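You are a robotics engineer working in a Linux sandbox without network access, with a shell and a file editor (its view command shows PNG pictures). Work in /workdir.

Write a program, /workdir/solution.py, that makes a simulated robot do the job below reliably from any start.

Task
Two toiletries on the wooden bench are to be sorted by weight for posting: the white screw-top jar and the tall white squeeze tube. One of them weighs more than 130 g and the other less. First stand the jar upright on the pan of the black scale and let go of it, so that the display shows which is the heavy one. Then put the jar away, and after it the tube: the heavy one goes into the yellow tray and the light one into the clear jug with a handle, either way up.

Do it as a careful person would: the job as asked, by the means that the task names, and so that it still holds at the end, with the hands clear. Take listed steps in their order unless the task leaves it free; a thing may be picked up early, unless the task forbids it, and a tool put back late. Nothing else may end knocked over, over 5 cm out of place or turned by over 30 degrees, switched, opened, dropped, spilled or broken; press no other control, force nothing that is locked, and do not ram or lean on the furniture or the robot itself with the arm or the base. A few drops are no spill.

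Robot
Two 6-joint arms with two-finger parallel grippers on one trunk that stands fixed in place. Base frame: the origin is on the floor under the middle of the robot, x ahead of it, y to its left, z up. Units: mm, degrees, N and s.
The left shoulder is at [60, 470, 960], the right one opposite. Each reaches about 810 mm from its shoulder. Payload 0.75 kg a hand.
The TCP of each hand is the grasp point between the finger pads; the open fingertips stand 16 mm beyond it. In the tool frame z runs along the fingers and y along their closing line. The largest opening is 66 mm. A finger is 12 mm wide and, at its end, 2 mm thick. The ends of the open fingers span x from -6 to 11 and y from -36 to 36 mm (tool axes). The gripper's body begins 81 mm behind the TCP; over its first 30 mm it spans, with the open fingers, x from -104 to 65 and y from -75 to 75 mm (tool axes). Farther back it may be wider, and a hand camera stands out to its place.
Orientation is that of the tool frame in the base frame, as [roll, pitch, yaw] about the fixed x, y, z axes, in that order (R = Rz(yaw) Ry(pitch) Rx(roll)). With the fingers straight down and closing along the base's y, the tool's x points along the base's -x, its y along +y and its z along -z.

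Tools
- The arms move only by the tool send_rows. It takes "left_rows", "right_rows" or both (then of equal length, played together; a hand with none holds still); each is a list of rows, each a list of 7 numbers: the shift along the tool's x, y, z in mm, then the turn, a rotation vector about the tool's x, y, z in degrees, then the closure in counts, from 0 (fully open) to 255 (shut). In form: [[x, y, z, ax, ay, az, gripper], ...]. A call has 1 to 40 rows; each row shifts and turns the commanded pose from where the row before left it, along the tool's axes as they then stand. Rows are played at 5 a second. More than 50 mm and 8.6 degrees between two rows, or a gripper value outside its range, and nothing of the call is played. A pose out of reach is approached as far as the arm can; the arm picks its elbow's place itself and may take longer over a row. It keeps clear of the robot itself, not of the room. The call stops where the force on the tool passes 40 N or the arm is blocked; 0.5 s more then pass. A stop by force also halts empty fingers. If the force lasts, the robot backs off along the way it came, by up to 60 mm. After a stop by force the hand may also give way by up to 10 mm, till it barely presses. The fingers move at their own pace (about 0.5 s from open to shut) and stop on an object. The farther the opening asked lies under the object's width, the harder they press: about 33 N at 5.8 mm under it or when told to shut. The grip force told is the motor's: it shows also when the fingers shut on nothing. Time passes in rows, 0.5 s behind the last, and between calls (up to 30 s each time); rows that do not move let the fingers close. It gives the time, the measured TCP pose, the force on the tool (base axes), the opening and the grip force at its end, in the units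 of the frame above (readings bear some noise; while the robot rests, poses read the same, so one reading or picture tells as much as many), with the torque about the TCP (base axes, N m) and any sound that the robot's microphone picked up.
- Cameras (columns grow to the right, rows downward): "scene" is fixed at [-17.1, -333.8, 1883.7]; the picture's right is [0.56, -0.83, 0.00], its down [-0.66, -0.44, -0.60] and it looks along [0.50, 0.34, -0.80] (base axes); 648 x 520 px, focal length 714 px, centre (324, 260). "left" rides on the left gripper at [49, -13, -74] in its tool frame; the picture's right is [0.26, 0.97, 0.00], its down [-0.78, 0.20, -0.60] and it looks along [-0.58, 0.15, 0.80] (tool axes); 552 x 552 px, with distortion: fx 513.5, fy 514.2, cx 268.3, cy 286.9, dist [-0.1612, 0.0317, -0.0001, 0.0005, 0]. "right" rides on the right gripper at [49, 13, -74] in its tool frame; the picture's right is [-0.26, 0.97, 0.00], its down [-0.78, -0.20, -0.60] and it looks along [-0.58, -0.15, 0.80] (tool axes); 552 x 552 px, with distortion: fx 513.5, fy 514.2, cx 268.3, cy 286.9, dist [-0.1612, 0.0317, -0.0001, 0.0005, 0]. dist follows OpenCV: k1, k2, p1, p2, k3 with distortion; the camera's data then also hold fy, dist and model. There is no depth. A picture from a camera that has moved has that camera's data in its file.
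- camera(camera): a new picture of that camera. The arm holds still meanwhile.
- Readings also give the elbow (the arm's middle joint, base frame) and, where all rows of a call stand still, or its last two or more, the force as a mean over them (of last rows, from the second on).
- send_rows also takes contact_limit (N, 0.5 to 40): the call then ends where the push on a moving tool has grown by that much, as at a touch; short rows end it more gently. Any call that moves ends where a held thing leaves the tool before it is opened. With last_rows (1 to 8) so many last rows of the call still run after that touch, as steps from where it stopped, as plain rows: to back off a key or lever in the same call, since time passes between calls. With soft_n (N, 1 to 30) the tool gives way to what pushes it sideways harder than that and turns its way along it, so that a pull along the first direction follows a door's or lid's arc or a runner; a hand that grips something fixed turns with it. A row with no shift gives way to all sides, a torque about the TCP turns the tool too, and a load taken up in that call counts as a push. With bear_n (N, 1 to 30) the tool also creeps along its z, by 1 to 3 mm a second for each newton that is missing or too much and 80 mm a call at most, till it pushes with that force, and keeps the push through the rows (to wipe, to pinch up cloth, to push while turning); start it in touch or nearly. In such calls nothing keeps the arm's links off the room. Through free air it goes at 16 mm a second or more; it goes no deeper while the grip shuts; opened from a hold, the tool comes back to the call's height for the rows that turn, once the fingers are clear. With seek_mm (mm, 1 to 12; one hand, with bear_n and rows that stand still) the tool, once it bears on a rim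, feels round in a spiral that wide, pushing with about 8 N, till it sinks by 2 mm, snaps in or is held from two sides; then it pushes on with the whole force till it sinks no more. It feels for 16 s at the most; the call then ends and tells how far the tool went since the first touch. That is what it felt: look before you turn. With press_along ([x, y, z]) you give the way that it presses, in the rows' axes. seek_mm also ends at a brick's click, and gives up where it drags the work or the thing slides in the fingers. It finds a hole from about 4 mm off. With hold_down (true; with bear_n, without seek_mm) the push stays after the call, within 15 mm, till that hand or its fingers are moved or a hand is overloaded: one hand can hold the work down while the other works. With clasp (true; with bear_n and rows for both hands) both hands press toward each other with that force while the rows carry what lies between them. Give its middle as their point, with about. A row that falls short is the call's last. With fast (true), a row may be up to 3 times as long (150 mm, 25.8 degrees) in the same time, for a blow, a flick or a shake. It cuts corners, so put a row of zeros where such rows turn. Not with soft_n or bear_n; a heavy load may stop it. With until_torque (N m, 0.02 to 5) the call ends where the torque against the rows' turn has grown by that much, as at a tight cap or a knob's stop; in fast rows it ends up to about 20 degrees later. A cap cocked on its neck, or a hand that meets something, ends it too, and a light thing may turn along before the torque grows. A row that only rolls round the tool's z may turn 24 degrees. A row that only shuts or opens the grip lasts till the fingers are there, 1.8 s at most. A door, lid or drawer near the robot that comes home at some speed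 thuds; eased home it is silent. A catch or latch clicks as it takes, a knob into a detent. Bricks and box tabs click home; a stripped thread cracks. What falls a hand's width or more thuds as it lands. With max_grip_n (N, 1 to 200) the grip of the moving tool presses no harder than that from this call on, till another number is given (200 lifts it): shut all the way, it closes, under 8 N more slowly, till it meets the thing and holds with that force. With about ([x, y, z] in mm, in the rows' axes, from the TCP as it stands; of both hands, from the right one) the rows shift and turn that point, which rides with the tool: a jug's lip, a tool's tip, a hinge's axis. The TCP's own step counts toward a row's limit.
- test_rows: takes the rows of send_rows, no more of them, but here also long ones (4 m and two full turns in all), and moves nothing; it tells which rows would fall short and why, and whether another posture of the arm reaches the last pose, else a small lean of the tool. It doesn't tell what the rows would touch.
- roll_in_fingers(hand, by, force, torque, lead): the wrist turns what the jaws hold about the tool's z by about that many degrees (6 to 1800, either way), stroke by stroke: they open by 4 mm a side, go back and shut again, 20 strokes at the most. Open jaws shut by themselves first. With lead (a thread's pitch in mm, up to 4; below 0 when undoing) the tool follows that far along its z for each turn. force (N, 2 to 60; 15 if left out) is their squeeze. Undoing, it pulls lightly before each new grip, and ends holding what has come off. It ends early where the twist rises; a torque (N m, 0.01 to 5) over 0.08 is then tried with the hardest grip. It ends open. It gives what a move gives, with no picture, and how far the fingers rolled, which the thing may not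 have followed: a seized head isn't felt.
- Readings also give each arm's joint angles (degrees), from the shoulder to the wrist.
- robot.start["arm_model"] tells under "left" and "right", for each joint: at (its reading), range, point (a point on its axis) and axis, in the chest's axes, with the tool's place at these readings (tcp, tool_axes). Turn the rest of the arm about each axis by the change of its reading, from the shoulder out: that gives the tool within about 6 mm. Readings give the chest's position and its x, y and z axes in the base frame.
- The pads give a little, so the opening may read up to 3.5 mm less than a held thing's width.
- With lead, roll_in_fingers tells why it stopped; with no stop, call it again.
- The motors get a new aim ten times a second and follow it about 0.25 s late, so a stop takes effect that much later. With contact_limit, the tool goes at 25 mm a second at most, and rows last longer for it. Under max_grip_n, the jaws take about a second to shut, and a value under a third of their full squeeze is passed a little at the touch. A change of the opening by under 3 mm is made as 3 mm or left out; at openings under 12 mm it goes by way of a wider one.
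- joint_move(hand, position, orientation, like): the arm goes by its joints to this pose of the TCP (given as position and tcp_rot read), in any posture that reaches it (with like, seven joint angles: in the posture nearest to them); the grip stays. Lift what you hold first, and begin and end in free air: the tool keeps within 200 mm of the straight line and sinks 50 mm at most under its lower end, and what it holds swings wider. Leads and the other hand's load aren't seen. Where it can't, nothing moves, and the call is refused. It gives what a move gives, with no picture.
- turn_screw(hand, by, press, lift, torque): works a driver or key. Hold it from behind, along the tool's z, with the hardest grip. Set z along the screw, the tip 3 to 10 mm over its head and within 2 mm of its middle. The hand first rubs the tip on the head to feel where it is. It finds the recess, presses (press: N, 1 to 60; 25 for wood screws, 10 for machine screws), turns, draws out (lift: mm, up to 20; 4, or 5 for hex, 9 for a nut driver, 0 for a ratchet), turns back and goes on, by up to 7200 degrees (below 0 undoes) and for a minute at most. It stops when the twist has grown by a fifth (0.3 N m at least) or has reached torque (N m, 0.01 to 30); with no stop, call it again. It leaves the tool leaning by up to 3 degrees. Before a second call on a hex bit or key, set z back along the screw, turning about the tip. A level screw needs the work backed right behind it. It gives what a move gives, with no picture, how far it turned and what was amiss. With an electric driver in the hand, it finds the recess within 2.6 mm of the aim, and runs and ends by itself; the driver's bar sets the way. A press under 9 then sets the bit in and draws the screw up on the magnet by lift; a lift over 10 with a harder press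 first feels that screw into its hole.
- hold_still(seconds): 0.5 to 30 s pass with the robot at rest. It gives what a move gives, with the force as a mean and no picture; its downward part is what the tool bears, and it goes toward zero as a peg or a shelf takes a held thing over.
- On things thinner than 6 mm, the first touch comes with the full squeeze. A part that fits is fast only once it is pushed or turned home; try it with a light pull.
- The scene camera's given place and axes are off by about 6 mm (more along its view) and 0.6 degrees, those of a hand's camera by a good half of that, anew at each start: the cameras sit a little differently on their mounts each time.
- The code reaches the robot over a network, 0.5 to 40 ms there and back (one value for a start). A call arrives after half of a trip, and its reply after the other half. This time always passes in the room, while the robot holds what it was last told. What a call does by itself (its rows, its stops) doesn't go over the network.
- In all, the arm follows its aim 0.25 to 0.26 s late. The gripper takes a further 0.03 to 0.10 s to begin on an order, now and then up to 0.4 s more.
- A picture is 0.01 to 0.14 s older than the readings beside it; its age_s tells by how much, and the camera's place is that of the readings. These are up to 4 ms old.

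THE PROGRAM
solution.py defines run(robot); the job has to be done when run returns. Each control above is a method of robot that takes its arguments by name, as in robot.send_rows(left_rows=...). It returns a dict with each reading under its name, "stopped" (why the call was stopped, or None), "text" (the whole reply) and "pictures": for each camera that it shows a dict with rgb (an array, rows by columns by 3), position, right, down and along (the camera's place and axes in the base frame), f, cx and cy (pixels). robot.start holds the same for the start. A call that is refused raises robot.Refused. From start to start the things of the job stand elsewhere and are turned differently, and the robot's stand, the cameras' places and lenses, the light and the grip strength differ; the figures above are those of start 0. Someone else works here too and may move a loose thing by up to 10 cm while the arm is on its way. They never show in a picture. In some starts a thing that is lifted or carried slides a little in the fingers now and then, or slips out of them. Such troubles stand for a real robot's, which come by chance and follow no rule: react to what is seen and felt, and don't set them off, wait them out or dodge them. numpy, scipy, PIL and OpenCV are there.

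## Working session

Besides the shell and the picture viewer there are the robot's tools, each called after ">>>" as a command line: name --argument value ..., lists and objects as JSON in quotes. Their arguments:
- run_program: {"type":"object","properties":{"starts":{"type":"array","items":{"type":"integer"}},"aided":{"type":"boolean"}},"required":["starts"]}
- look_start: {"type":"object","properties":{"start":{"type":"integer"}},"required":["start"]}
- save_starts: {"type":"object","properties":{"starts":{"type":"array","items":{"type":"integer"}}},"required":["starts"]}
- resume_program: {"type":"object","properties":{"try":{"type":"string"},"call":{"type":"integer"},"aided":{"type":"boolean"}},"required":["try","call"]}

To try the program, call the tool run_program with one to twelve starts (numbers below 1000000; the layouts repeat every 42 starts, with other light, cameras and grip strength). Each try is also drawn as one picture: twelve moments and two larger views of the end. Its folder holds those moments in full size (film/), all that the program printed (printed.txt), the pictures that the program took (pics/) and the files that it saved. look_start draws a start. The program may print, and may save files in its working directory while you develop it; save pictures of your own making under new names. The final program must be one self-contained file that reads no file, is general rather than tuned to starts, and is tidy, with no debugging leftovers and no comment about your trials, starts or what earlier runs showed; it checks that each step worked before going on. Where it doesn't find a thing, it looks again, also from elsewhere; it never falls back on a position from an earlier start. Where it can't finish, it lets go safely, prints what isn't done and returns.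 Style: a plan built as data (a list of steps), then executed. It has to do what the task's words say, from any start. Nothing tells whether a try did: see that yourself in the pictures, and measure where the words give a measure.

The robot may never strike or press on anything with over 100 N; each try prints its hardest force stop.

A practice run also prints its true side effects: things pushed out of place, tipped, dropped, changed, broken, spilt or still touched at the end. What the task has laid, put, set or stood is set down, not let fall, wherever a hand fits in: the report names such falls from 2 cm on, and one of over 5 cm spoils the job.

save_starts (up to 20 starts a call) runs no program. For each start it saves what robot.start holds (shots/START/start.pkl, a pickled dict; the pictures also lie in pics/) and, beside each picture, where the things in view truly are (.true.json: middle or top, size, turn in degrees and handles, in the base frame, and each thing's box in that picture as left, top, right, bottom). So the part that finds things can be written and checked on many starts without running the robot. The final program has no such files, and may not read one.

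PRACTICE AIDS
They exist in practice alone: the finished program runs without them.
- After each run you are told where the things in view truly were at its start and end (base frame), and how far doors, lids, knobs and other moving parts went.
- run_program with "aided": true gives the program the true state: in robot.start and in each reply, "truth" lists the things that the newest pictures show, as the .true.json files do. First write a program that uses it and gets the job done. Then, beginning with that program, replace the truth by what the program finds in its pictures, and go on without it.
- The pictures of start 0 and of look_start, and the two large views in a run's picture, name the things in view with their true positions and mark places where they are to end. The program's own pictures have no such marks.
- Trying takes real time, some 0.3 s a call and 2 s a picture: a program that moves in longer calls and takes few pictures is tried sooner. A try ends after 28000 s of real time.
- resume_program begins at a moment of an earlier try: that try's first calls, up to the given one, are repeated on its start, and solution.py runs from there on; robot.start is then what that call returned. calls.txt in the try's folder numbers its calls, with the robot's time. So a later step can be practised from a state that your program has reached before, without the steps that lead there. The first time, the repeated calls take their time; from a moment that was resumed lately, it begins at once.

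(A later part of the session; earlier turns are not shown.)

```bash
cd /workdir; ls; wc -l src/*; cat dev/build.sh; cat src/70_job.py
```

```text
dev
pics
runs
shots
solution.py
src
start0
  108 src/10_head.py
  150 src/20_shapes.py
  222 src/30_view.py
  266 src/40_bench.py
  110 src/45_display.py
  232 src/50_arm.py
  258 src/60_plan.py
  500 src/70_job.py
 1846 total
#!/bin/bash
cd /workdir
if [ "$1" = final ]; then cat src/*.py > solution.py
else cat src/*.py dev/wrap.py > solution.py
 if [ -n "$1" ]; then python3 - "$1" <<'P'
import sys
s=open('/workdir/solution.py').read(); open('/workdir/solution.py','w').write(s.replace('#EXTRA',open(sys.argv[1]).read()))
P
 fi
fi
python3 -c "import ast;ast.parse(open('/workdir/solution.py').read())" && wc -l solution.py
# ---------------------------------------------------------------- seeing from the hand

HAND_REACHES = (20, 14, 10, 7, 5, 3, 2, 2)


def register(bench, arm, view, scene, target):
    """Set the hand's pose right from the known things in its picture.

    The target's own place is refined along with it.
    What the hand holds counts as the scene camera sees it.
    """
    frames, now = dict(bench.frames), arm.hand
    spreads = np.r_[1.2 * arm.doubt(), 6, 6, 10]

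    def hand(x):
        return nudged(now, x[:3], x[3:6])

    def placed(name, x):
        if name == arm.cargo:
            return hand(x) @ arm.in_hand
        return nudged(frames[name], (x[6], x[7], 0), (0, 0, x[8])) if name == target else frames[name]

    def from_hand(name):
        return Term(view, KINDS[name].shape, lambda x: inverse(hand(x) @ arm.mount) @ placed(name, x),
                    bench.unhidden(view, name, frames[name]))

    def from_scene(name, free):
        return Term(scene, KINDS[name].shape, lambda x: inverse(scene.camera) @ placed(name, x), free, 0.4)

    def settle(start):
        view.camera = hand(start) @ arm.mount
        terms = [from_hand(name) for name in frames] + scene_terms
        x = fit(terms, spreads, HAND_REACHES, start)
        return sum(term.evidence(x) for term in terms) - 0.01 * np.sum((x / spreads) ** 2), x

    scene_terms = []
    if target in frames:
        scene_terms.append(from_scene(target, bench.unhidden(scene, target, frames[target])))
    if arm.cargo:
        beside_arm = scene.valid.copy()
        arm.hide_in(scene, beside_arm, 1, with_cargo=False)
        scene_terms.append(from_scene(arm.cargo, beside_arm))
    cameras = rough_cameras(view, frames, now @ arm.mount, spreads[:3].max(), 2.5 * spreads[3:6].max())
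    starts = [np.r_[difference(now, camera @ inverse(arm.mount)), 0, 0, 0] for camera in cameras]
    evidence, x = max(map(settle, [np.zeros(9), *starts]), key=lambda result: result[0])
    if evidence < 0.15:
        view.camera = now @ arm.mount
        return
    view.camera = hand(x) @ arm.mount
    arm.learn(hand(x))
    if target in frames and bench.judge(view, target, placed(target, x)).support > 0.35:
        bench.frames[target] = placed(target, x)


def pinched_width(name, in_hand):
    """How thick the thing is between the finger pads."""
    x, y, z = apply(in_hand, KINDS[name].shape.skin).T
    pinched = y[(np.abs(x - 4) < 8) & (np.abs(z + 6) < 22)]
    return np.ptp(pinched) if len(pinched) else 0


def slid(arm, x):
    """The held thing's pose in the hand after a shift (down, across, between the pads) and a turn."""
    down = -arm.hand[2, :3] * (1, 0, 1)
    down /= np.linalg.norm(down)
    shift = x[0] * down + x[1] * np.cross((0, 1, 0), down) + (0, x[2], 0)
    return pose(shift, x[3:]) @ arm.in_hand


def feel_in_hand(arm):
    """The pose in the hand of a thing held by its flat sides: it hangs, and its taper tells the slide."""
    poses = [slid(arm, (slide, 0, 0, 0, 0, 0)) for slide in range(0, 57, 2)]
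    misfits = np.abs([pinched_width(arm.cargo, held) - arm.pad_give - arm.opening for held in poses])
    fitting = np.flatnonzero(misfits < misfits.min() + 0.7)
    return poses[0 if fitting[0] == 0 else fitting[len(fitting) // 2]]


def see_in_hand(arm, picture):
    """The held thing's pose in the hand, allowing for its sliding and swinging in the fingers."""
    shape, to_camera = KINDS[arm.cargo].close_up or KINDS[arm.cargo].shape, inverse(arm.mount)
    # So close by, the picture is out of focus.
    view = View(picture, shrink=2)
    view.camera = arm.mount
    view.cover(view.free, fingers(round(arm.opening)), np.eye(4), 3)
    edges = view.soft_edges(3)

    def rough_score(x):
        _, pixels, normals = view.outline(shape, to_camera @ slid(arm, x))
        return (sample(edges, pixels) * doubled(normals)).sum()

    def settle(start):
        term = Term(view, shape, lambda x: to_camera @ slid(arm, start + x), view.free)
        x = fit([term], (3, 3, 1, 1.5, 5, 1.5), (10, 7, 5, 3, 2, 2))
        # The pads give a little, but the fingers cannot be far inside the thing.
        overlap = max(pinched_width(arm.cargo, slid(arm, start + x)) - arm.opening - 4, 0)
        doubt = 0.005 * np.sum(((start + x) / (14, 6, 1, 1.5, 3, 1.5)) ** 2) + min(0.04 * overlap, 0.1)
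        return term.evidence(x) - doubt, start + x

    guesses = np.array(list(product(range(-3, 46, 3), range(-10, 11, 5), (0,), (0,), range(-16, 17, 8), (0,))))
    scores = np.array([rough_score(x) for x in guesses])
    starts = [np.zeros(6), *guesses[peaks(guesses * (1, 0.6, 0, 0, 0.3, 0), scores, 5, 5)]]
    evidence, x = max(map(settle, starts), key=lambda result: result[0])
    return slid(arm, x) if evidence > 0.08 else arm.in_hand


def rough_cameras(view, frames, camera, span_mm, span_deg):
    """A few poses near the camera's at which the things' outlines meet edges best."""
    to_camera, points, tips = inverse(camera), [], []
    for name, frame in frames.items():
        own, pixels, normals = view.outline(KINDS[name].shape, to_camera @ frame, 7)
        depths = apply(to_camera @ frame, own)[:, 2:]
        near = (np.abs(pixels - view.centre) < 380).all(1) & (depths[:, 0] > 20)
        for store, places in ((points, pixels), (tips, pixels + normals)):
            store.append((np.c_[(places - view.centre) / view.focal, np.ones(len(own))] * depths)[near])
    points, tips = np.vstack(points), np.vstack(tips)
    if len(points) < 10:
        return []
    edges = view.soft_edges(4)
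    angles = np.arange(-span_deg, span_deg + 0.1, 0.8)
    turns = np.array(list(product(angles, angles, np.linspace(-span_deg, span_deg, 5) / 2)))
    matrices = Rotation.from_rotvec(turns, degrees=True).as_matrix().astype(np.float32)
    shifts = rosette(1.1 * span_mm)
    scores = []
    for shift in shifts @ camera[:3, :3]:
        pixels, ends = (view.project((p - shift).astype(np.float32) @ matrices) for p in (points, tips))
        scores.append((sample(edges, pixels) * doubled(ends - pixels)).sum((1, 2)))
    scores = np.array(scores)
    return [pose(shifts[scores[:, k].argmax()]) @ camera @ pose(turn=turns[k])
            for k in peaks(turns * (1, 1, 0.4), scores.max(0), 1.5, 3)]


# ---------------------------------------------------------------- the job

class Job:
    def __init__(self, robot):
        self.robot = robot
        self.arms = [Arm(robot, "left"), Arm(robot, "right")]
        self.bench = Bench()
        self.scene = self.first_scene = None
        self.destinations = {}
        self.thing = self.holder = self.grasp = self.taken_from = None
        self.detours = 0

    @property
    def carrier(self):
        return next((arm for arm in self.arms if arm.cargo), None)

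    # Looking

    def picture(self, camera):
        return self.robot.camera(camera=camera)["pictures"][camera]

    def look_at_scene(self):
        """A new scene picture; returns how each thing that is not in a hand was found."""
        self.scene = View(self.picture("scene"))
        if self.first_scene:
            self.scene.camera = self.first_scene.camera
            self.scene.compare_with(self.first_scene)
        for arm in self.arms:
            arm.hide_in(self.scene, self.scene.free, 5)
        held = self.carrier and self.carrier.cargo
        return {name: self.bench.update(self.scene, name) for name in KINDS if name != held}

    def look_from_hand(self, arm, target=None):
        """A picture from the hand, which sets its pose and the target's place right."""
        picture = self.picture(arm.side)
        view = View(picture)
        arm.reading = view.camera @ inverse(arm.given_mount)
        view.camera = arm.hand @ arm.mount
        view.cover(view.free, fingers(round(arm.opening)), arm.hand, 8)
        if arm.cargo:
            is_flat = self.grasp.hold.width < 20
            arm.in_hand = feel_in_hand(arm) if is_flat else see_in_hand(arm, picture)
            view.cover(view.free, KINDS[arm.cargo].shape, arm.hand @ arm.in_hand, 8)
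        register(self.bench, arm, view, self.scene, target)
        return view

    def search_with_hands(self, name):
        """Look over the bench from several places, beginning where the thing was last."""
        places = [np.array([x, y, BENCH_Z]) for x, y in product((500, 650), (0, -250, 250))]
        if name in self.bench.frames:
            places.insert(0, self.bench.middle(name))
            del self.bench.frames[name]
        for place in places:
            for arm in sorted(self.arms, key=lambda arm: np.linalg.norm(arm.shoulder - place)):
                vantage = next(vantages(self.bench, arm, name, place, 420), None)
                if vantage is not None:
                    self.travel(arm, vantage)
                    view = self.look_from_hand(arm)
                    self.park(arm)
                    if self.bench.update(view, name) == "moved":
                        if not self.bench.belies(self.scene, name):
                            return
                        del self.bench.frames[name]
        raise Setback(f"the {name} is nowhere to be seen")

    def survey(self):
        """Find every thing, with the arms out of the way."""
        for arm in self.arms:
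            self.park(arm)
        states = self.look_at_scene()
        if not self.first_scene and len(self.bench.frames) > 1:
            self.bench.calibrate(self.scene)
            self.first_scene, self.bench.first_frames = self.scene, dict(self.bench.frames)
        for name, state in states.items():
            if state == "lost":
                self.search_with_hands(name)

    # Moving

    def travel(self, arm, goal):
        if arm.cargo:
            cargo = apply(arm.in_hand, KINDS[arm.cargo].shape.skin[::5])
            arm.follow(Space(self.bench).route(arm, goal, 18, cargo))
        else:
            arm.follow(Space(self.bench).route(arm, goal, 32))

    def park(self, arm):
        goal = arm.hand_at(arm.park_joints)
        if distance(arm.hand, goal) > 40:
            self.travel(arm, goal)

    def withdraw(self, arm, run_up=0):
        """Take the open fingers away from what they are around."""
        if run_up:
            arm.go_straight(arm.lifted(arm.hand, run_up), 10)
        for back, rise in ((APPROACH, 15), (60, 25), (30, 40), (0, 60)):
            goal = arm.lifted(arm.hand @ pose((0, 0, -back)), rise)
            if np.isfinite(arm.strain(goal)):
                arm.go_straight(goal, 14)
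                break
        if arm.closure:
            arm.set_opening(FULL_OPENING)

    # Picking and placing

    def landings(self, name, frame):
        """Where to take the thing and at what cost: its holder, or else a spot from which that is easier."""
        first = reaches(self.bench.middle(self.holder)).argmin() + self.detours
        helpers = self.arms[::-1] if first % 2 else self.arms
        goals = [landing(self.bench, self.holder)] if name == self.thing else []
        goals.append(stopover(self.bench, name, helpers[0]))
        if is_lying(frame):
            goals += [layover(self.bench, name, arm) for arm in helpers]
        return product((120,) if self.detours else (45, 120), goals)

    def plan_grasp(self, name):
        for bound, goal in self.landings(name, self.bench.frames[name]):
            self.grasp = choose_grasp(self.bench, self.arms, name, goal, bound)
            if self.grasp:
                return self.grasp.arm
        raise NoGrasp(f"no hand can get at the {name}")

    def aim(self, arm, name, is_close):
        """The grasp's pose after a fresh look. From close by, only the hand's pose is set right."""
        view = self.look_from_hand(arm, None if is_close else name)
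        if self.bench.judge(view, name, self.bench.frames[name]).support < 0.3:
            raise Setback(f"the {name} is not in front of the hand")
        return self.bench.frames[name] @ self.grasp.on_thing

    def inspect(self, arm, name):
        """Look at the thing from the hand; only that tells a fallen thing's ends apart."""
        vantage = next(vantages(self.bench, arm, name, self.bench.middle(name), 320), None)
        if vantage is not None:
            self.travel(arm, vantage)
            self.look_at_scene()
            view = self.look_from_hand(arm, name)
            if is_lying(self.bench.frames[name]):
                sighting = self.bench.end_for_end(view, name, self.bench.frames[name])
                self.bench.frames[name] = self.bench.laid(name, sighting.frame)

    def choose_hand(self, name):
        """The arm that is to take the thing, once it has had its own look at it."""
        if is_lying(self.bench.frames[name]):
            arm = self.arms[reaches(self.bench.middle(name)).argmin()]
        else:
            arm = self.plan_grasp(name)
        for _ in self.arms:
            self.inspect(arm, name)
            if self.plan_grasp(name) is arm:
                return arm
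            self.park(arm)
            arm = self.grasp.arm
        raise Setback(f"it is not clear which hand can take the {name}")

    def pick(self, name):
        arm = self.choose_hand(name)
        self.travel(arm, self.grasp.hand @ pose((0, 0, -APPROACH)))
        if "moved" in self.look_at_scene().values():
            raise Setback("something on the bench was moved")
        arm.go_straight(self.aim(arm, name, False) @ pose((0, 0, -48)), 12, tolerance=3)
        goal = self.aim(arm, name, True)
        for _ in range(3):
            arm.go_straight(goal, 9, tolerance=2.5)
            goal = self.aim(arm, name, True)
            if miss(arm.hand, goal) < 4:
                break
        self.grip_and_lift(arm, name)

    def grip_and_lift(self, arm, name):
        """Lift the thing a little; if it stays behind in the fingers, begin again."""
        middle, start = KINDS[name].shape.middle, self.bench.middle(name)
        self.grip(arm, name)
        gripped = apply(arm.in_hand, middle)
        arm.go_straight(arm.lifted(arm.hand, 30), 9)
        self.watch_cargo(arm)
        if np.linalg.norm(apply(arm.in_hand, middle) - gripped) > 15:
            self.put_back(arm)
            raise Setback(f"the {name} slid in the fingers")
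        for holder in ("tray", "jug"):
            if self.bench.over(holder, start[:2]):
                arm.go_straight(raised(arm.hand, KINDS[holder].height), 9)

    def grip(self, arm, name):
        self.taken_from = arm.hand, self.bench.middle(name)
        in_hand = inverse(arm.hand) @ self.bench.frames[name]
        arm.set_opening(0)
        # The fingers centre the thing between them and square it to their faces.
        pinch = apply(in_hand, (0, 0, inverse(in_hand)[2, 3]))
        square = np.degrees(np.cross((0, 1, 0), in_hand[:3, 2]) * in_hand[1, 2])
        in_hand = pose(pinch * (1, 0, 1), square) @ pose(-pinch) @ in_hand
        width = pinched_width(name, in_hand)
        if not max(0.4 * width, 2) < arm.opening < width + 12:
            raise Setback(f"the fingers closed to {arm.opening} mm on the {name}")
        arm.cargo, arm.in_hand, arm.pad_give = name, in_hand, width - arm.opening
        del self.bench.frames[name]

    def watch_cargo(self, arm):
        """See how the thing sits in the hand and where that is; tell whether the bench is as it was."""
        if arm.opening < 2:
            raise Setback(f"the {arm.cargo} has slipped out")
        is_still = "moved" not in self.look_at_scene().values()
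        self.look_from_hand(arm)
        return is_still

    def plan_placing(self, arm):
        """The hand's pose for setting its cargo down, and the upright way down to it."""
        in_hand = arm.in_hand @ self.grasp.hold.end
        for bound, goal in self.landings(arm.cargo, arm.hand @ arm.in_hand):
            if self.grasp.hold not in goal.holds[arm.cargo]:
                continue
            hand, _ = choose_placing(Space(self.bench), arm, in_hand, self.grasp.hold.width, goal, bound + 15)
            if hand is not None:
                return hand, goal.run_in
        name = arm.cargo
        self.put_back(arm)
        raise Setback(f"there is no place in reach for the {name}")

    def release(self, arm):
        openings = np.minimum(arm.opening + np.array([26, 18, 10]), FULL_OPENING)
        roomy = [o for o in openings if Space(self.bench).room(arm, arm.hand, o)[0] > 4]
        arm.set_opening(max(roomy, default=openings[-1]))
        self.bench.settle(arm.cargo, arm.hand @ arm.in_hand)
        arm.cargo = None
        self.withdraw(arm, 0 if roomy else 30)

    def put_back(self, arm):
        """Let go of the held thing where it was taken from."""
        hand, middle = self.taken_from
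        goal = nudged(hand, middle - apply(hand @ arm.in_hand, KINDS[arm.cargo].shape.middle))
        if distance(arm.hand, goal) > 35:
            self.travel(arm, raised(goal, 20))
        arm.sink_onto(goal)
        self.release(arm)

    def set_down(self, arm):
        goal, run_in = self.plan_placing(arm)
        standing = goal @ arm.in_hand
        self.travel(arm, raised(goal, run_in))
        for height in np.linspace(run_in, 18, int(run_in / 55) + 1):
            arm.go_straight(raised(standing @ inverse(arm.in_hand), height), 9, tolerance=4)
            if not self.watch_cargo(arm):
                raise Setback("something on the bench was moved")
        goal, foot = standing @ inverse(arm.in_hand), (standing @ self.grasp.hold.end)[:3, 3]
        if foot[2] - self.bench.ground(arm.cargo, foot[None, :2])[0] < 1:
            arm.sink_onto(goal)
        else:
            arm.go_straight(goal, 4, tolerance=3)
        self.release(arm)

    def make_room(self, name):
        """Take up the other toiletry, if that is what stands in the way."""
        other, = HOLDS.keys() - {name}
        is_near = np.linalg.norm((self.bench.middle(other) - self.bench.middle(name))[:2]) < 170
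        if not is_near or any(self.bench.holds(holder, other) for holder in ("tray", "jug")):
            raise Setback(f"no hand can get at the {name}")
        for arm in self.arms:
            self.park(arm)
        self.pick(other)

    def recover(self):
        """Bring the hands into a state from which a step can begin anew."""
        for arm in self.arms:
            if arm.cargo and arm.opening < 2:
                self.release(arm)
            elif arm.cargo:
                arm.go_straight(arm.lifted(arm.hand, 30), 9)
                self.watch_cargo(arm)
            elif Space(self.bench).room(arm, arm.hand, FULL_OPENING)[0] < 15:
                arm.set_opening(min(arm.opening + 18, FULL_OPENING))
                self.withdraw(arm)
            elif arm.closure:
                arm.set_opening(FULL_OPENING)

    # The steps of the plan

    def put(self, name, holder):
        self.thing, self.holder = name, holder
        for self.detours in range(5):
            if not self.carrier:
                self.survey()
                if self.bench.holds(holder, name):
                    return
                try:
                    self.pick(name)
                except NoGrasp:
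                    self.make_room(name)
            self.set_down(self.carrier)
        raise Setback(f"the {name} does not stay where it is put")

    def weigh(self, name, other):
        self.put(name, "scale")
        grams = self.read_scale()
        print(f"The {name} weighs {grams} g.")
        heavy, light = (name, other) if grams > LIMIT_G else (other, name)
        self.destinations = {heavy: "tray", light: "jug"}

    def read_scale(self):
        display = apply(self.bench.frames["scale"], (DISPLAY_X, 0, KINDS["scale"].floor))
        for skip, arm in product((0, 3, 6), sorted(self.arms, key=lambda arm: arm.doubt().sum())):
            vantage = next(islice(vantages(self.bench, arm, "scale", display, 260), skip, None), None)
            if vantage is None:
                continue
            self.travel(arm, vantage)
            self.look_at_scene()
            view, scale = self.look_from_hand(arm, "scale"), self.bench.frames["scale"]
            grams = read_display(view, scale, self.bench.unhidden(view, "scale", scale))
            if grams:
                return grams
            self.park(arm)
        raise Setback("the display cannot be read")

    def put_away(self, name):
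        self.put(name, self.destinations[name])

    def confirm(self, *names):
        for name in names:
            self.put_away(name)

    def attempt(self, step):
        for tries in range(TRIES_PER_STEP):
            try:
                if tries:
                    self.recover()
                getattr(self, step.action)(*step.things)
                return True
            except (Setback, self.robot.Refused) as why:
                print(f"Setback at '{step.words}': {why}")
        return False

    def give_up(self):
        """Stand down what is still held, and clear the hands."""
        for _ in range(3):
            try:
                self.recover()
                if self.carrier:
                    self.put_back(self.carrier)
                for arm in self.arms:
                    self.park(arm)
                return
            except (Setback, self.robot.Refused) as why:
                print(f"Setback at letting go: {why}")


@dataclass(frozen=True)
class Step:
    words: str
    action: str
    things: tuple = ()


TRIES_PER_STEP = 8
PLAN = [
    Step("find the things on the bench", "survey"),
    Step("stand the jar on the scale", "put", ("jar", "scale")),
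    Step("read the jar's weight", "weigh", ("jar", "tube")),
    Step("put the jar away", "put_away", ("jar",)),
    Step("put the tube away", "put_away", ("tube",)),
    Step("see that both are where they belong", "confirm", ("jar", "tube")),
]


def run(robot):
    job = Job(robot)
    for index, step in enumerate(PLAN):
        if not job.attempt(step):
            job.give_up()
            print("Not done:", "; ".join(left.words for left in PLAN[index:]))
            return
    print("Done:", ", ".join(f"the {name} is in the {holder}" for name, holder in job.destinations.items()))
```

```bash
cd /workdir; cat src/10_head.py src/20_shapes.py src/60_plan.py
```

```text
"""Weigh the jar on the scale, then sort the jar and the tube into the tray and the jug.

Things are found by fitting their outlines to edges in the pictures. The scene camera
sets the frame in which they are kept; each hand camera tells how far its hand truly
is from its readings. Poses are 4 x 4 matrices, lengths mm and angles degrees.
"""
from dataclasses import dataclass, field
from functools import cached_property, lru_cache
from itertools import islice, product
from typing import Callable

import cv2
import numpy as np
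from scipy.ndimage import distance_transform_edt
from scipy.spatial.transform import Rotation

LIMIT_G = 130
BENCH_Z = 900.0
BENCH_AREA = ((280, -620), (840, 620))
SHOULDERS = {"left": np.array([60.0, 470, 960]), "right": np.array([60.0, -470, 960])}


class Setback(Exception):
    """Something did not go as planned; the step may be tried again."""


class NoGrasp(Setback):
    """No hand can take the thing where it is."""


# ---------------------------------------------------------------- geometry

def rotation(vector):
    return cv2.Rodrigues(np.radians(np.asarray(vector, float)))[0]


def rotation_vector(matrix):
    return Rotation.from_matrix(matrix[:3, :3]).as_rotvec(degrees=True)


def pose(at=(0, 0, 0), turn=(0, 0, 0)):
    """Pose from a position and a rotation vector or matrix."""
    result = np.eye(4)
    result[:3, :3] = turn if np.ndim(turn) == 2 else rotation(turn)
    result[:3, 3] = at
    return result


def inverse(frame):
    return pose(-frame[:3, :3].T @ frame[:3, 3], frame[:3, :3].T)


def apply(frame, points):
    """Points moved by a pose, or by each pose of a stack."""
    offset = frame[..., :3, 3] if frame.ndim == 2 else frame[..., None, :3, 3]
    return np.asarray(points) @ np.swapaxes(frame[..., :3, :3], -1, -2) + offset


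def nudged(frame, shift=(0, 0, 0), turn=(0, 0, 0)):
    """The pose shifted, and turned about its own origin, in the outer frame's axes."""
    return pose(frame[:3, 3] + shift, rotation(turn) @ frame[:3, :3])


def turned_about(frame, point, turn):
    return pose(point, turn) @ pose(-point) @ frame


def raised(frame, height):
    return nudged(frame, (0, 0, height))


def distance(first, second):
    return float(np.linalg.norm(first[:3, 3] - second[:3, 3]))


def miss(hand, goal):
    """Distance from the goal, counting most along the line on which the fingers close."""
    return float(np.linalg.norm(apply(inverse(goal), hand[:3, 3]) * (0.6, 1, 0.6)))


def difference(first, second):
    """The shift and the turn that nudge the first pose onto the second."""
    return np.r_[second[:3, 3] - first[:3, 3], rotation_vector(second @ inverse(first))]


def between(first, second, step_mm, step_deg):
    """Evenly spaced poses after the first, up to and including the second."""
    shift, turn = np.split(difference(first, second), 2)
    count = int(max(np.linalg.norm(shift) / step_mm, np.linalg.norm(turn) / step_deg)) + 1
    return [nudged(first, shift * k / count, turn * k / count) for k in range(1, count + 1)]


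def grid(low, high, step):
    axes = [np.arange(a, b + step / 2, step) for a, b in zip(low, high)]
    return np.stack(np.meshgrid(*axes), -1).reshape(-1, len(axes))


def walk(loop, step):
    """Evenly spaced points on a closed polygon, and its direction at each."""
    legs = np.roll(loop, -1, 0) - loop
    lengths = np.linalg.norm(legs, axis=1)
    starts = np.r_[0, np.cumsum(lengths)]
    marks = np.arange(step / 2, starts[-1], step)
    leg = np.searchsorted(starts, marks, side="right") - 1
    directions = legs[leg] / lengths[leg, None]
    return loop[leg] + directions * (marks - starts[leg])[:, None], directions


# ---------------------------------------------------------------- shapes

def ring(z, half_x, half_y=None):
    angles = np.linspace(0, 2 * np.pi, 32, endpoint=False)
    return np.column_stack([half_x * np.cos(angles), (half_y or half_x) * np.sin(angles),
                            np.full(len(angles), z)])


def plate(z, length, width, corner=0, x=0):
    """A level rectangle with rounded corners."""
    return np.array([(x + sx * (length / 2 - corner) + corner * np.cos(angle),
                      sy * (width / 2 - corner) + corner * np.sin(angle), z)
                     for k, (sx, sy) in enumerate([(1, 1), (-1, 1), (-1, -1), (1, -1)])
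                     for angle in np.linspace(k, k + 1, 5 if corner else 1) * np.pi / 2])


def rod(start, end, radius):
    axes = np.linalg.svd([np.subtract(end, start)])[2]
    loop = ring(0, radius)[::4, :2] @ axes[1:]
    return [loop + start, loop + end]


def wall_marks(radius, bands, ribs):
    """Points and directions of the bands round a wall and the ribs along it, at these heights."""
    return np.vstack([np.hstack(walk(ring(z, radius), 4)) for z in bands]
                     + [[(*point, 0, 0, 1) for point in ring(z, radius)] for z in ribs])


@dataclass(eq=False)
class Shape:
    """Convex parts, each lofted through its loops.

    `lines` show from above; `marks` lie on a wall round the z axis and show on its near side.
    """
    parts: list
    lines: list = field(default_factory=list)
    marks: np.ndarray = field(default_factory=lambda: np.zeros((0, 6)))
    hollow: bool = False
    grain: float = 4

    @cached_property
    def corners(self):
        return [np.vstack(part) for part in self.parts]

    @cached_property
    def middle(self):
        return (self.corners[0].min(0) + self.corners[0].max(0)) / 2

    @cached_property
    def skin(self):
        """Points all over the surface."""
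        points = []
        for part in self.parts:
            bottom, top = (0.02 * loop + 0.98 * loop.mean(0) for loop in (part[0], part[-1]))
            loops = [bottom, *part] if self.hollow else [bottom, *part, top]
            for low, high in zip(loops, loops[1:]):
                count = int(np.linalg.norm(high - low, axis=1).max() / self.grain) + 2
                points += [walk(low + share * (high - low), self.grain)[0]
                           for share in np.linspace(0, 1, count)]
        return np.vstack(points + self.corners)

    @cached_property
    def distances(self):
        """Distances to the surface on a 3 mm grid, and the grid's corner."""
        corner = self.skin.min(0) - 75
        is_air = np.ones(np.ceil((self.skin.max(0) + 75 - corner) / 3).astype(int), bool)
        is_air[tuple(np.round((self.skin - corner) / 3).astype(int).T)] = False
        return np.minimum(distance_transform_edt(is_air, 3), 70).astype(np.float32), corner

    def gaps(self, points):
        """Distance of each point from the surface, 70 mm at the most."""
        distances, corner = self.distances
        cells = ((points - (corner - 1.5)) / 3).astype(np.int32)
        return distances.take(np.ravel_multi_index(np.moveaxis(cells, -1, 0), distances.shape, "clip"))


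@dataclass(eq=False)
class Kind:
    """A thing of the job, with its origin under its foot.

    `front` is the bonus for a pose that faces the robot, where the picture leaves it in doubt.
    """
    shape: Shape
    colour: str
    yaws: tuple
    search_step: float
    floor: float = 0
    floor_size: tuple = (0, 0)
    front: float = 0
    lying: np.ndarray = None
    upended: np.ndarray = None
    close_up: Shape = None

    @cached_property
    def height(self):
        return self.shape.skin[:, 2].max()


JUG_HANDLE = [(46, 0, 110), (86.5, 0, 102.5), (78, 0, 39), (42, 0, 33)]
DISPLAY_X, PAN_X = -86, 18

KINDS = {
    "scale": Kind(
        Shape([[plate(0, 199, 154, 15), plate(11, 215, 166, 15), plate(17.5, 215, 166, 15)]],
              [plate(17.5, 24.5, 60.5, x=DISPLAY_X)]),
        "black", tuple(range(0, 180, 10)), 8, floor=18, floor_size=(215, 166), front=0.045),
    "tray": Kind(
        Shape([[plate(0, 197, 133, 10), plate(38.5, 208.5, 149, 18)]],
              [plate(38.5, 208.5, 149, 18), plate(38.5, 193.5, 135, 11)], hollow=True),
        "yellow", tuple(range(0, 180, 10)), 8, floor=4, floor_size=(186, 126)),
    "jug": Kind(
        Shape([[ring(0, 38), ring(124.3, 48.3)],
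               *(rod(a, b, 5.5) for a, b in zip(JUG_HANDLE, JUG_HANDLE[1:]))],
              [ring(124.3, 48.2)], hollow=True),
        "white", (0, 90, 180, 270), 5, floor=5, floor_size=(70, 70)),
    "jar": Kind(
        Shape([[ring(0, 22), ring(4, 25.2), ring(68.5, 25.2), ring(83, 19.7)],
               [ring(84.5, 22.6), ring(104.5, 22.6)]], [ring(104.5, 22.6)]),
        "white", (0,), 4, lying=pose((-50, 0, 25), (0, 90, 0)),
        close_up=Shape([[ring(0, 22), ring(4, 25.2), ring(69.5, 25.2), ring(81, 20)],
                        [ring(81, 20), ring(88.8, 20)], [ring(84, 22.4), ring(85.5, 22.4)],
                        [ring(88.8, 22.3), ring(104.9, 22.3)]],
                       [ring(104.9, 22.3)], wall_marks(22.3, (85.5, 88.8), (94, 100)))),
    "tube": Kind(
        Shape([[ring(21, 15.4), ring(55, 16.6, 14), ring(90, 17.8, 10.9), ring(140, 19.8, 5.8),
                ring(168, 20.8, 1.6), ring(179.5, 20, 0.8)], [ring(0, 14.6), ring(19.5, 14.6)]]),
        "white", (0, 45, 90, 135), 4,
        lying=pose((-85, 0, 17), (0, 95, 0)) @ pose(turn=(0, 0, 90)),
        upended=pose((0, 0, 180), (180, 0, 0))),
}

FINGER = [np.array([(-1.6, 0, 16), (8.65, 0, 16), (8.15, 2.35, 16), (-3, 1, 16)]),
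          np.array([(-21.1, 5.2, -40), (17, 0, -40), (20, 24.95, -40), (-8.2, 21, -40)])]
FINGER_ROOT = [FINGER[1], plate(-81, 50, 40) + (0, 22, 0)]
CAMERA_FACE = np.array([(60, 36, -52), (60, -36, -52), (26, -36, -78), (26, 36, -78)], float)
ARM_RADIUS = 45
PALM = Shape([[plate(-81, 169, 150, x=-19.5), plate(-125, 169, 150, x=-19.5)],
              [CAMERA_FACE, CAMERA_FACE + (14, 0, -20)],
              rod((0, 0, -125), (0, 0, -200), ARM_RADIUS)], grain=18)
FULL_OPENING = 66


@lru_cache(maxsize=None)
def fingers(opening, roots=True):
    """Both fingers in the tool frame, at an opening in mm."""
    parts = (FINGER, FINGER_ROOT) if roots else (FINGER,)
    return Shape([[(loop + (0, opening / 2, 0)) * (1, side, 1) for loop in part]
                  for side in (1, -1) for part in parts], grain=9)


# ---------------------------------------------------------------- choosing poses and routes

APPROACH = 95
ROUTE_ROOM = 24
SPINS = np.array([pose(turn=(0, 0, spin)) for spin in range(0, 360, 10)])
ANY_SIDE = tuple(range(0, 360, 15))
FLAT_SIDES = (0, 180, 10, -10, 170, 190, 20, -20, 160, 200)


@dataclass(eq=False)
class Hold:
    """A way to hold a thing: how high on it the fingertips reach, and from which sides.

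    Both count from `end`, the frame in which the thing is to rest when it is set down.
    """
    tips: float
    sides: tuple
    cost: float
    width: float
    shallow: float = 0
    end: np.ndarray = field(default_factory=pose)
    tilts: range = range(15, 90, 5)


def lying_hold(name, along, tips, cost, width):
    """A hold across a fallen thing, so far from its middle, that leaves it lying."""
    return Hold(tips, FLAT_SIDES, cost, width, end=inverse(KINDS[name].lying) @ pose((along, 0, 0)),
                tilts=range(-20, 70, 8))


HOLDS = {
    "jar": (Hold(52, ANY_SIDE, 0, 50), Hold(61, ANY_SIDE, 0.7, 50), Hold(86, ANY_SIDE, 2, 45),
            Hold(93, ANY_SIDE, 4, 45), Hold(52, ANY_SIDE, 3, 50, shallow=8)),
    "tube": (Hold(100, FLAT_SIDES, 0, 17), Hold(126, FLAT_SIDES, 0.3, 12),
             Hold(136, FLAT_SIDES, 1, 10), Hold(146, FLAT_SIDES, 2.5, 8),
             Hold(35, ANY_SIDE, 5, 30, shallow=8), Hold(85, ANY_SIDE, 5, 34, shallow=11),
             Hold(108, ANY_SIDE, 6, 36, shallow=12),
             Hold(128, ANY_SIDE, 5, 30, shallow=8, end=KINDS["tube"].upended),
             Hold(144, ANY_SIDE, 5, 30, shallow=8, end=KINDS["tube"].upended)),
}
LYING_HOLDS = {
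    "jar": [lying_hold("jar", along, 14, abs(along) / 10, 50) for along in (0, -20, -38, 42)],
    "tube": [lying_hold("tube", along, 6, abs(along + 20) / 15, 33) for along in (-20, -50, 10)],
}


@dataclass
class Landing:
    """Where a thing can be set down: spots, costs by spot and spin, and the upright way down."""
    spots: np.ndarray
    costs: np.ndarray
    run_in: float
    holds: dict = field(default_factory=lambda: HOLDS)


@dataclass
class Grasp:
    arm: Arm
    hold: Hold
    hand: np.ndarray
    on_thing: np.ndarray
    cost: float


class Space:
    """The free room among the things on the bench."""

    def __init__(self, bench, without=None):
        self.bench, self.without = bench, without

    def gap(self, points):
        return np.minimum(self.bench.gaps(points, self.without), points[..., 2] - BENCH_Z).min(-1)

    def room(self, arm, hands, opening, cargo=None):
        """For each pose, the least spare distance around the arm, the fingers and the cargo."""
        hands = np.reshape(hands, (-1, 4, 4))
        gaps = [self.gap(arm.forearms(hands)) - ARM_RADIUS + 10,
                self.gap(apply(hands, PALM.skin)) - 6,
                self.gap(apply(hands, fingers(round(opening)).skin))]
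        if cargo is not None:
            gaps.append(self.gap(apply(hands, cargo)))
        return np.min(gaps, axis=0)

    def cheapest(self, arm, hands, costs, stages, bound):
        """Index and total of the pose whose cost and lack of room add up to the least.

        The room is taken at each stage: an opening, with the hand so far back along its fingers.
        """
        best, order = None, np.argsort(costs)
        for first in range(0, len(order), 12):
            batch = order[first:first + 12]
            batch = batch[costs[batch] < bound]
            if not len(batch):
                break
            room = np.min([self.room(arm, hands[batch] @ pose((0, 0, -back)), opening)
                           for opening, back in stages], axis=0)
            totals = costs[batch] + 10 * np.maximum(1 - room / ROUTE_ROOM, 0) ** 2
            totals[room < 2] = np.inf
            if totals.min() < bound:
                best, bound = batch[totals.argmin()], totals.min()
        return best, np.inf if best is None else bound

    def route(self, arm, goal, step, cargo=None):
        """The lowest way to the goal that keeps clear of things: up, across and down."""
        start = arm.hand
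        ends = list(zip((start, goal), self.room(arm, (start, goal), arm.opening, cargo)))
        heights = start[2, 3], goal[2, 3]
        levels = [max(heights) + rise for rise in (0, 20, 45, 75, 110, 150, 200)]
        best, least_lack = None, np.inf
        for level in [None] + levels:
            corners = [start, goal]
            if level:
                corners[1:1] = [arm.within_limits(arm.lifted(end, level - end[2, 3]))
                                for end in corners if level > end[2, 3] + 1]
            if not np.isfinite(arm.strain(corners[1:])).all():
                continue
            legs = list(zip(corners, corners[1:]))
            checks = [hand for leg in legs for hand in arm.swing(*leg, 12)]
            rooms = self.room(arm, checks, arm.opening, cargo)
            wanted = [min(ROUTE_ROOM, *(room - 2 + 0.3 * distance(hand, end) for end, room in ends))
                      for hand in checks]
            lack = max(np.max(wanted - rooms), 0)
            if lack < least_lack and rooms.min() > min(6, ends[0][1] - 2, ends[1][1] - 2):
                best = [hand for leg in legs for hand in (*arm.swing(*leg, step), leg[1])]
                least_lack = lack
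            if least_lack == 0:
                break
        if best is None:
            raise Setback(f"the {arm.side} arm finds no free way")
        return best


def reaches(spots):
    """Level distance of each spot from each shoulder."""
    return np.array([np.linalg.norm((spots - at)[..., :2], axis=-1) for at in SHOULDERS.values()])


def landing(bench, holder):
    """The spots on the scale's pan, in the tray or in the jug."""
    kind = KINDS[holder]
    if holder == "scale":
        offsets = np.array(list(product(range(-36, 37, 12), range(-36, 37, 12), (0,))))
        leeway = (26, 26, 1)
    elif holder == "tray":
        offsets = np.array(list(product(range(-40, 41, 20), (-12, 0, 12), (0,))))
        leeway = (30, 15, 1)
    else:
        # The fingers may not fit into the jug's mouth all the way down.
        offsets = np.outer((0, 5, 9, 13, 17, 22), (0, 0, 1))
        leeway = (1, 1, 4)
    centre = (PAN_X if holder == "scale" else 0, 0, kind.floor)
    spots = apply(bench.frames[holder], offsets + centre)
    costs = ((offsets / leeway) ** 2).sum(1)
    if holder == "scale":
        # Either hand may have to fetch the thing from there.
        costs += ((np.maximum(reaches(spots) - 710, 0) / 25) ** 2).sum(0)
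    return Landing(spots, costs[:, None] - costs.min(), kind.height - kind.floor + 22)


def stopover(bench, name, arm):
    """Bare spots among the things on which to stand one, handy for that arm."""
    places = np.array([frame[:2, 3] for frame in bench.first_frames.values()])
    spots = grid(places.min(0) + (0, -60), places.max(0) + (0, 60), 25)
    spots = np.c_[spots, np.full(len(spots), BENCH_Z)]
    covered = np.any([bench.over(other, spots[:, :2]) for other in bench.frames], axis=0)
    fallen = name if name in bench.frames and is_lying(bench.frames[name]) else None
    gaps = np.min([bench.gaps(spots + (0, 0, z), fallen) for z in (20, 60, 100)], axis=0)
    costs = ((np.linalg.norm(spots - arm.shoulder, axis=1) - 500) / 90) ** 2 + ((70 - gaps) / 10) ** 2
    for other in HOLDS.keys() & bench.frames.keys() - {name}:
        apart = np.linalg.norm((spots - bench.middle(other))[:, :2], axis=1)
        costs += (np.maximum(190 - apart, 0) / 20) ** 2
    is_bare = ~covered & (gaps > 45)
    return Landing(spots[is_bare], costs[is_bare, None], 25)


def layover(bench, name, arm):
    """Bare spots and spins in which to lay a fallen thing so that this arm can stand it up."""
    bare, space = stopover(bench, name, arm), Space(bench, without=name)
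    rests = np.array([pose(spot) @ SPINS for spot in bare.spots]).reshape(-1, 4, 4)
    outline = apply(raised(KINDS[name].lying, 25), KINDS[name].shape.skin[::40])
    costs = np.full(len(rests), np.inf)
    for tilt in (-20, -45):
        grasp = pose((0, 0, 40), facing(0, tilt))
        strain = np.max([arm.strain(rests @ pose(turn=(0, 0, error)) @ grasp) for error in (-12, 12)], axis=0)
        easy = np.flatnonzero(strain < np.minimum(costs, 12))
        easy = easy[space.room(arm, rests[easy] @ grasp, FULL_OPENING, apply(inverse(grasp), outline)) > 15]
        costs[easy] = strain[easy]
    return Landing(bare.spots, bare.costs + costs.reshape(-1, len(SPINS)), 25, LYING_HOLDS)


def choose_placing(space, arm, in_hand, opening, goal, bound):
    """The hand's pose that sets a held thing down on one of the spots, and the cost of it."""
    costs = goal.costs + np.zeros(len(SPINS))
    spots, spins = np.nonzero(costs < bound)
    if not len(spots):
        return None, np.inf
    hands = SPINS[spins] @ inverse(in_hand)
    hands[:, :3, 3] += goal.spots[spots]
    costs = costs[spots, spins] + (arm.strain(hands) + arm.strain(pose((0, 0, goal.run_in)) @ hands)) / 2
    index, cost = space.cheapest(arm, hands, costs, ((opening + 6, 0), (opening + 6, 45)), bound)
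    return None if index is None else hands[index], cost


def grasps(arm, name, frame, holds):
    """For each hold and tilt, the costs and poses of taking the thing from each side."""
    for hold, tilt in ((hold, tilt) for hold in holds for tilt in hold.tilts):
        at = (0, 0, hold.tips + 16 * np.cos(np.radians(tilt)))
        on_thing = np.array([hold.end @ pose(at, facing(side, tilt)) for side in hold.sides])
        on_thing = on_thing @ pose((0, 0, -hold.shallow))
        hands = frame @ on_thing
        costs = arm.strain(hands) + arm.strain(hands @ pose((0, 0, -APPROACH))) / 2
        costs += hold.cost + ((tilt - 40) / 30) ** 2 + (hands[:, 2, 1] / 0.15) ** 2
        if hold.sides is FLAT_SIDES:
            costs += (np.sin(np.radians(hold.sides)) / 0.3) ** 2
        if np.isfinite(costs).any() and KINDS[name].shape.gaps(apply(on_thing[0], PALM.skin)).min() > 14:
            yield costs, hold, hands, on_thing


def choose_grasp(bench, arms, name, goal, bound):
    """The cheapest grasp from which the same hand can also set the thing down at the goal."""
    space = Space(bench, without=name)
    options = [(arm, *option) for arm in arms
               for option in grasps(arm, name, bench.frames[name], goal.holds[name])]
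    best = None
    for arm, costs, hold, hands, on_thing in sorted(options, key=lambda option: option[1].min()):
        stages = [*product((FULL_OPENING,), (APPROACH, APPROACH / 2, 0)), (hold.width, 0)]
        index, cost = space.cheapest(arm, hands, costs, stages, bound)
        if index is None:
            continue
        in_hand = inverse(on_thing[index]) @ hold.end
        placing, more = choose_placing(space, arm, in_hand, hold.width, goal, bound - cost)
        if placing is None:
            continue
        # It costs extra if the hand has to climb over something on the way.
        way = arm.swing(*(arm.lifted(end, goal.run_in + 20) for end in (hands[index], placing)), 25)
        cost += more + 8 * (space.room(arm, way, hold.width).min() < 8)
        if cost < bound:
            best, bound = Grasp(arm, hold, hands[index], on_thing[index], cost), cost
    return best


def vantages(bench, arm, name, point, best_range):
    """Poses from which the hand's camera has a clear view of a point of a thing, the handiest first."""
    def is_clear(hand):
        sight = np.linspace((hand @ arm.mount)[:3, 3], point, 30)
        return Space(bench).room(arm, hand, FULL_OPENING)[0] > 34 and bench.gaps(sight, name).min() > 22

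    options = []
    for farther, tilt, aside in product((0, 50, 110, 190), (-10, 0, 10, 20, 30), (0, -22, 22, -45, 45)):
        axes = pose(turn=facing(arm.heading_to(point) + aside, tilt))
        back = apply(axes @ arm.mount, (0, 0, best_range + farther))
        hand = nudged(axes, point - back)
        cost = arm.strain(hand) + farther / 40 + ((tilt - 8) / 14) ** 2 + (aside / 35) ** 2
        options.append((float(cost), hand))
    options.sort(key=lambda option: option[0])
    return (hand for cost, hand in options if np.isfinite(cost) and is_clear(hand))
```

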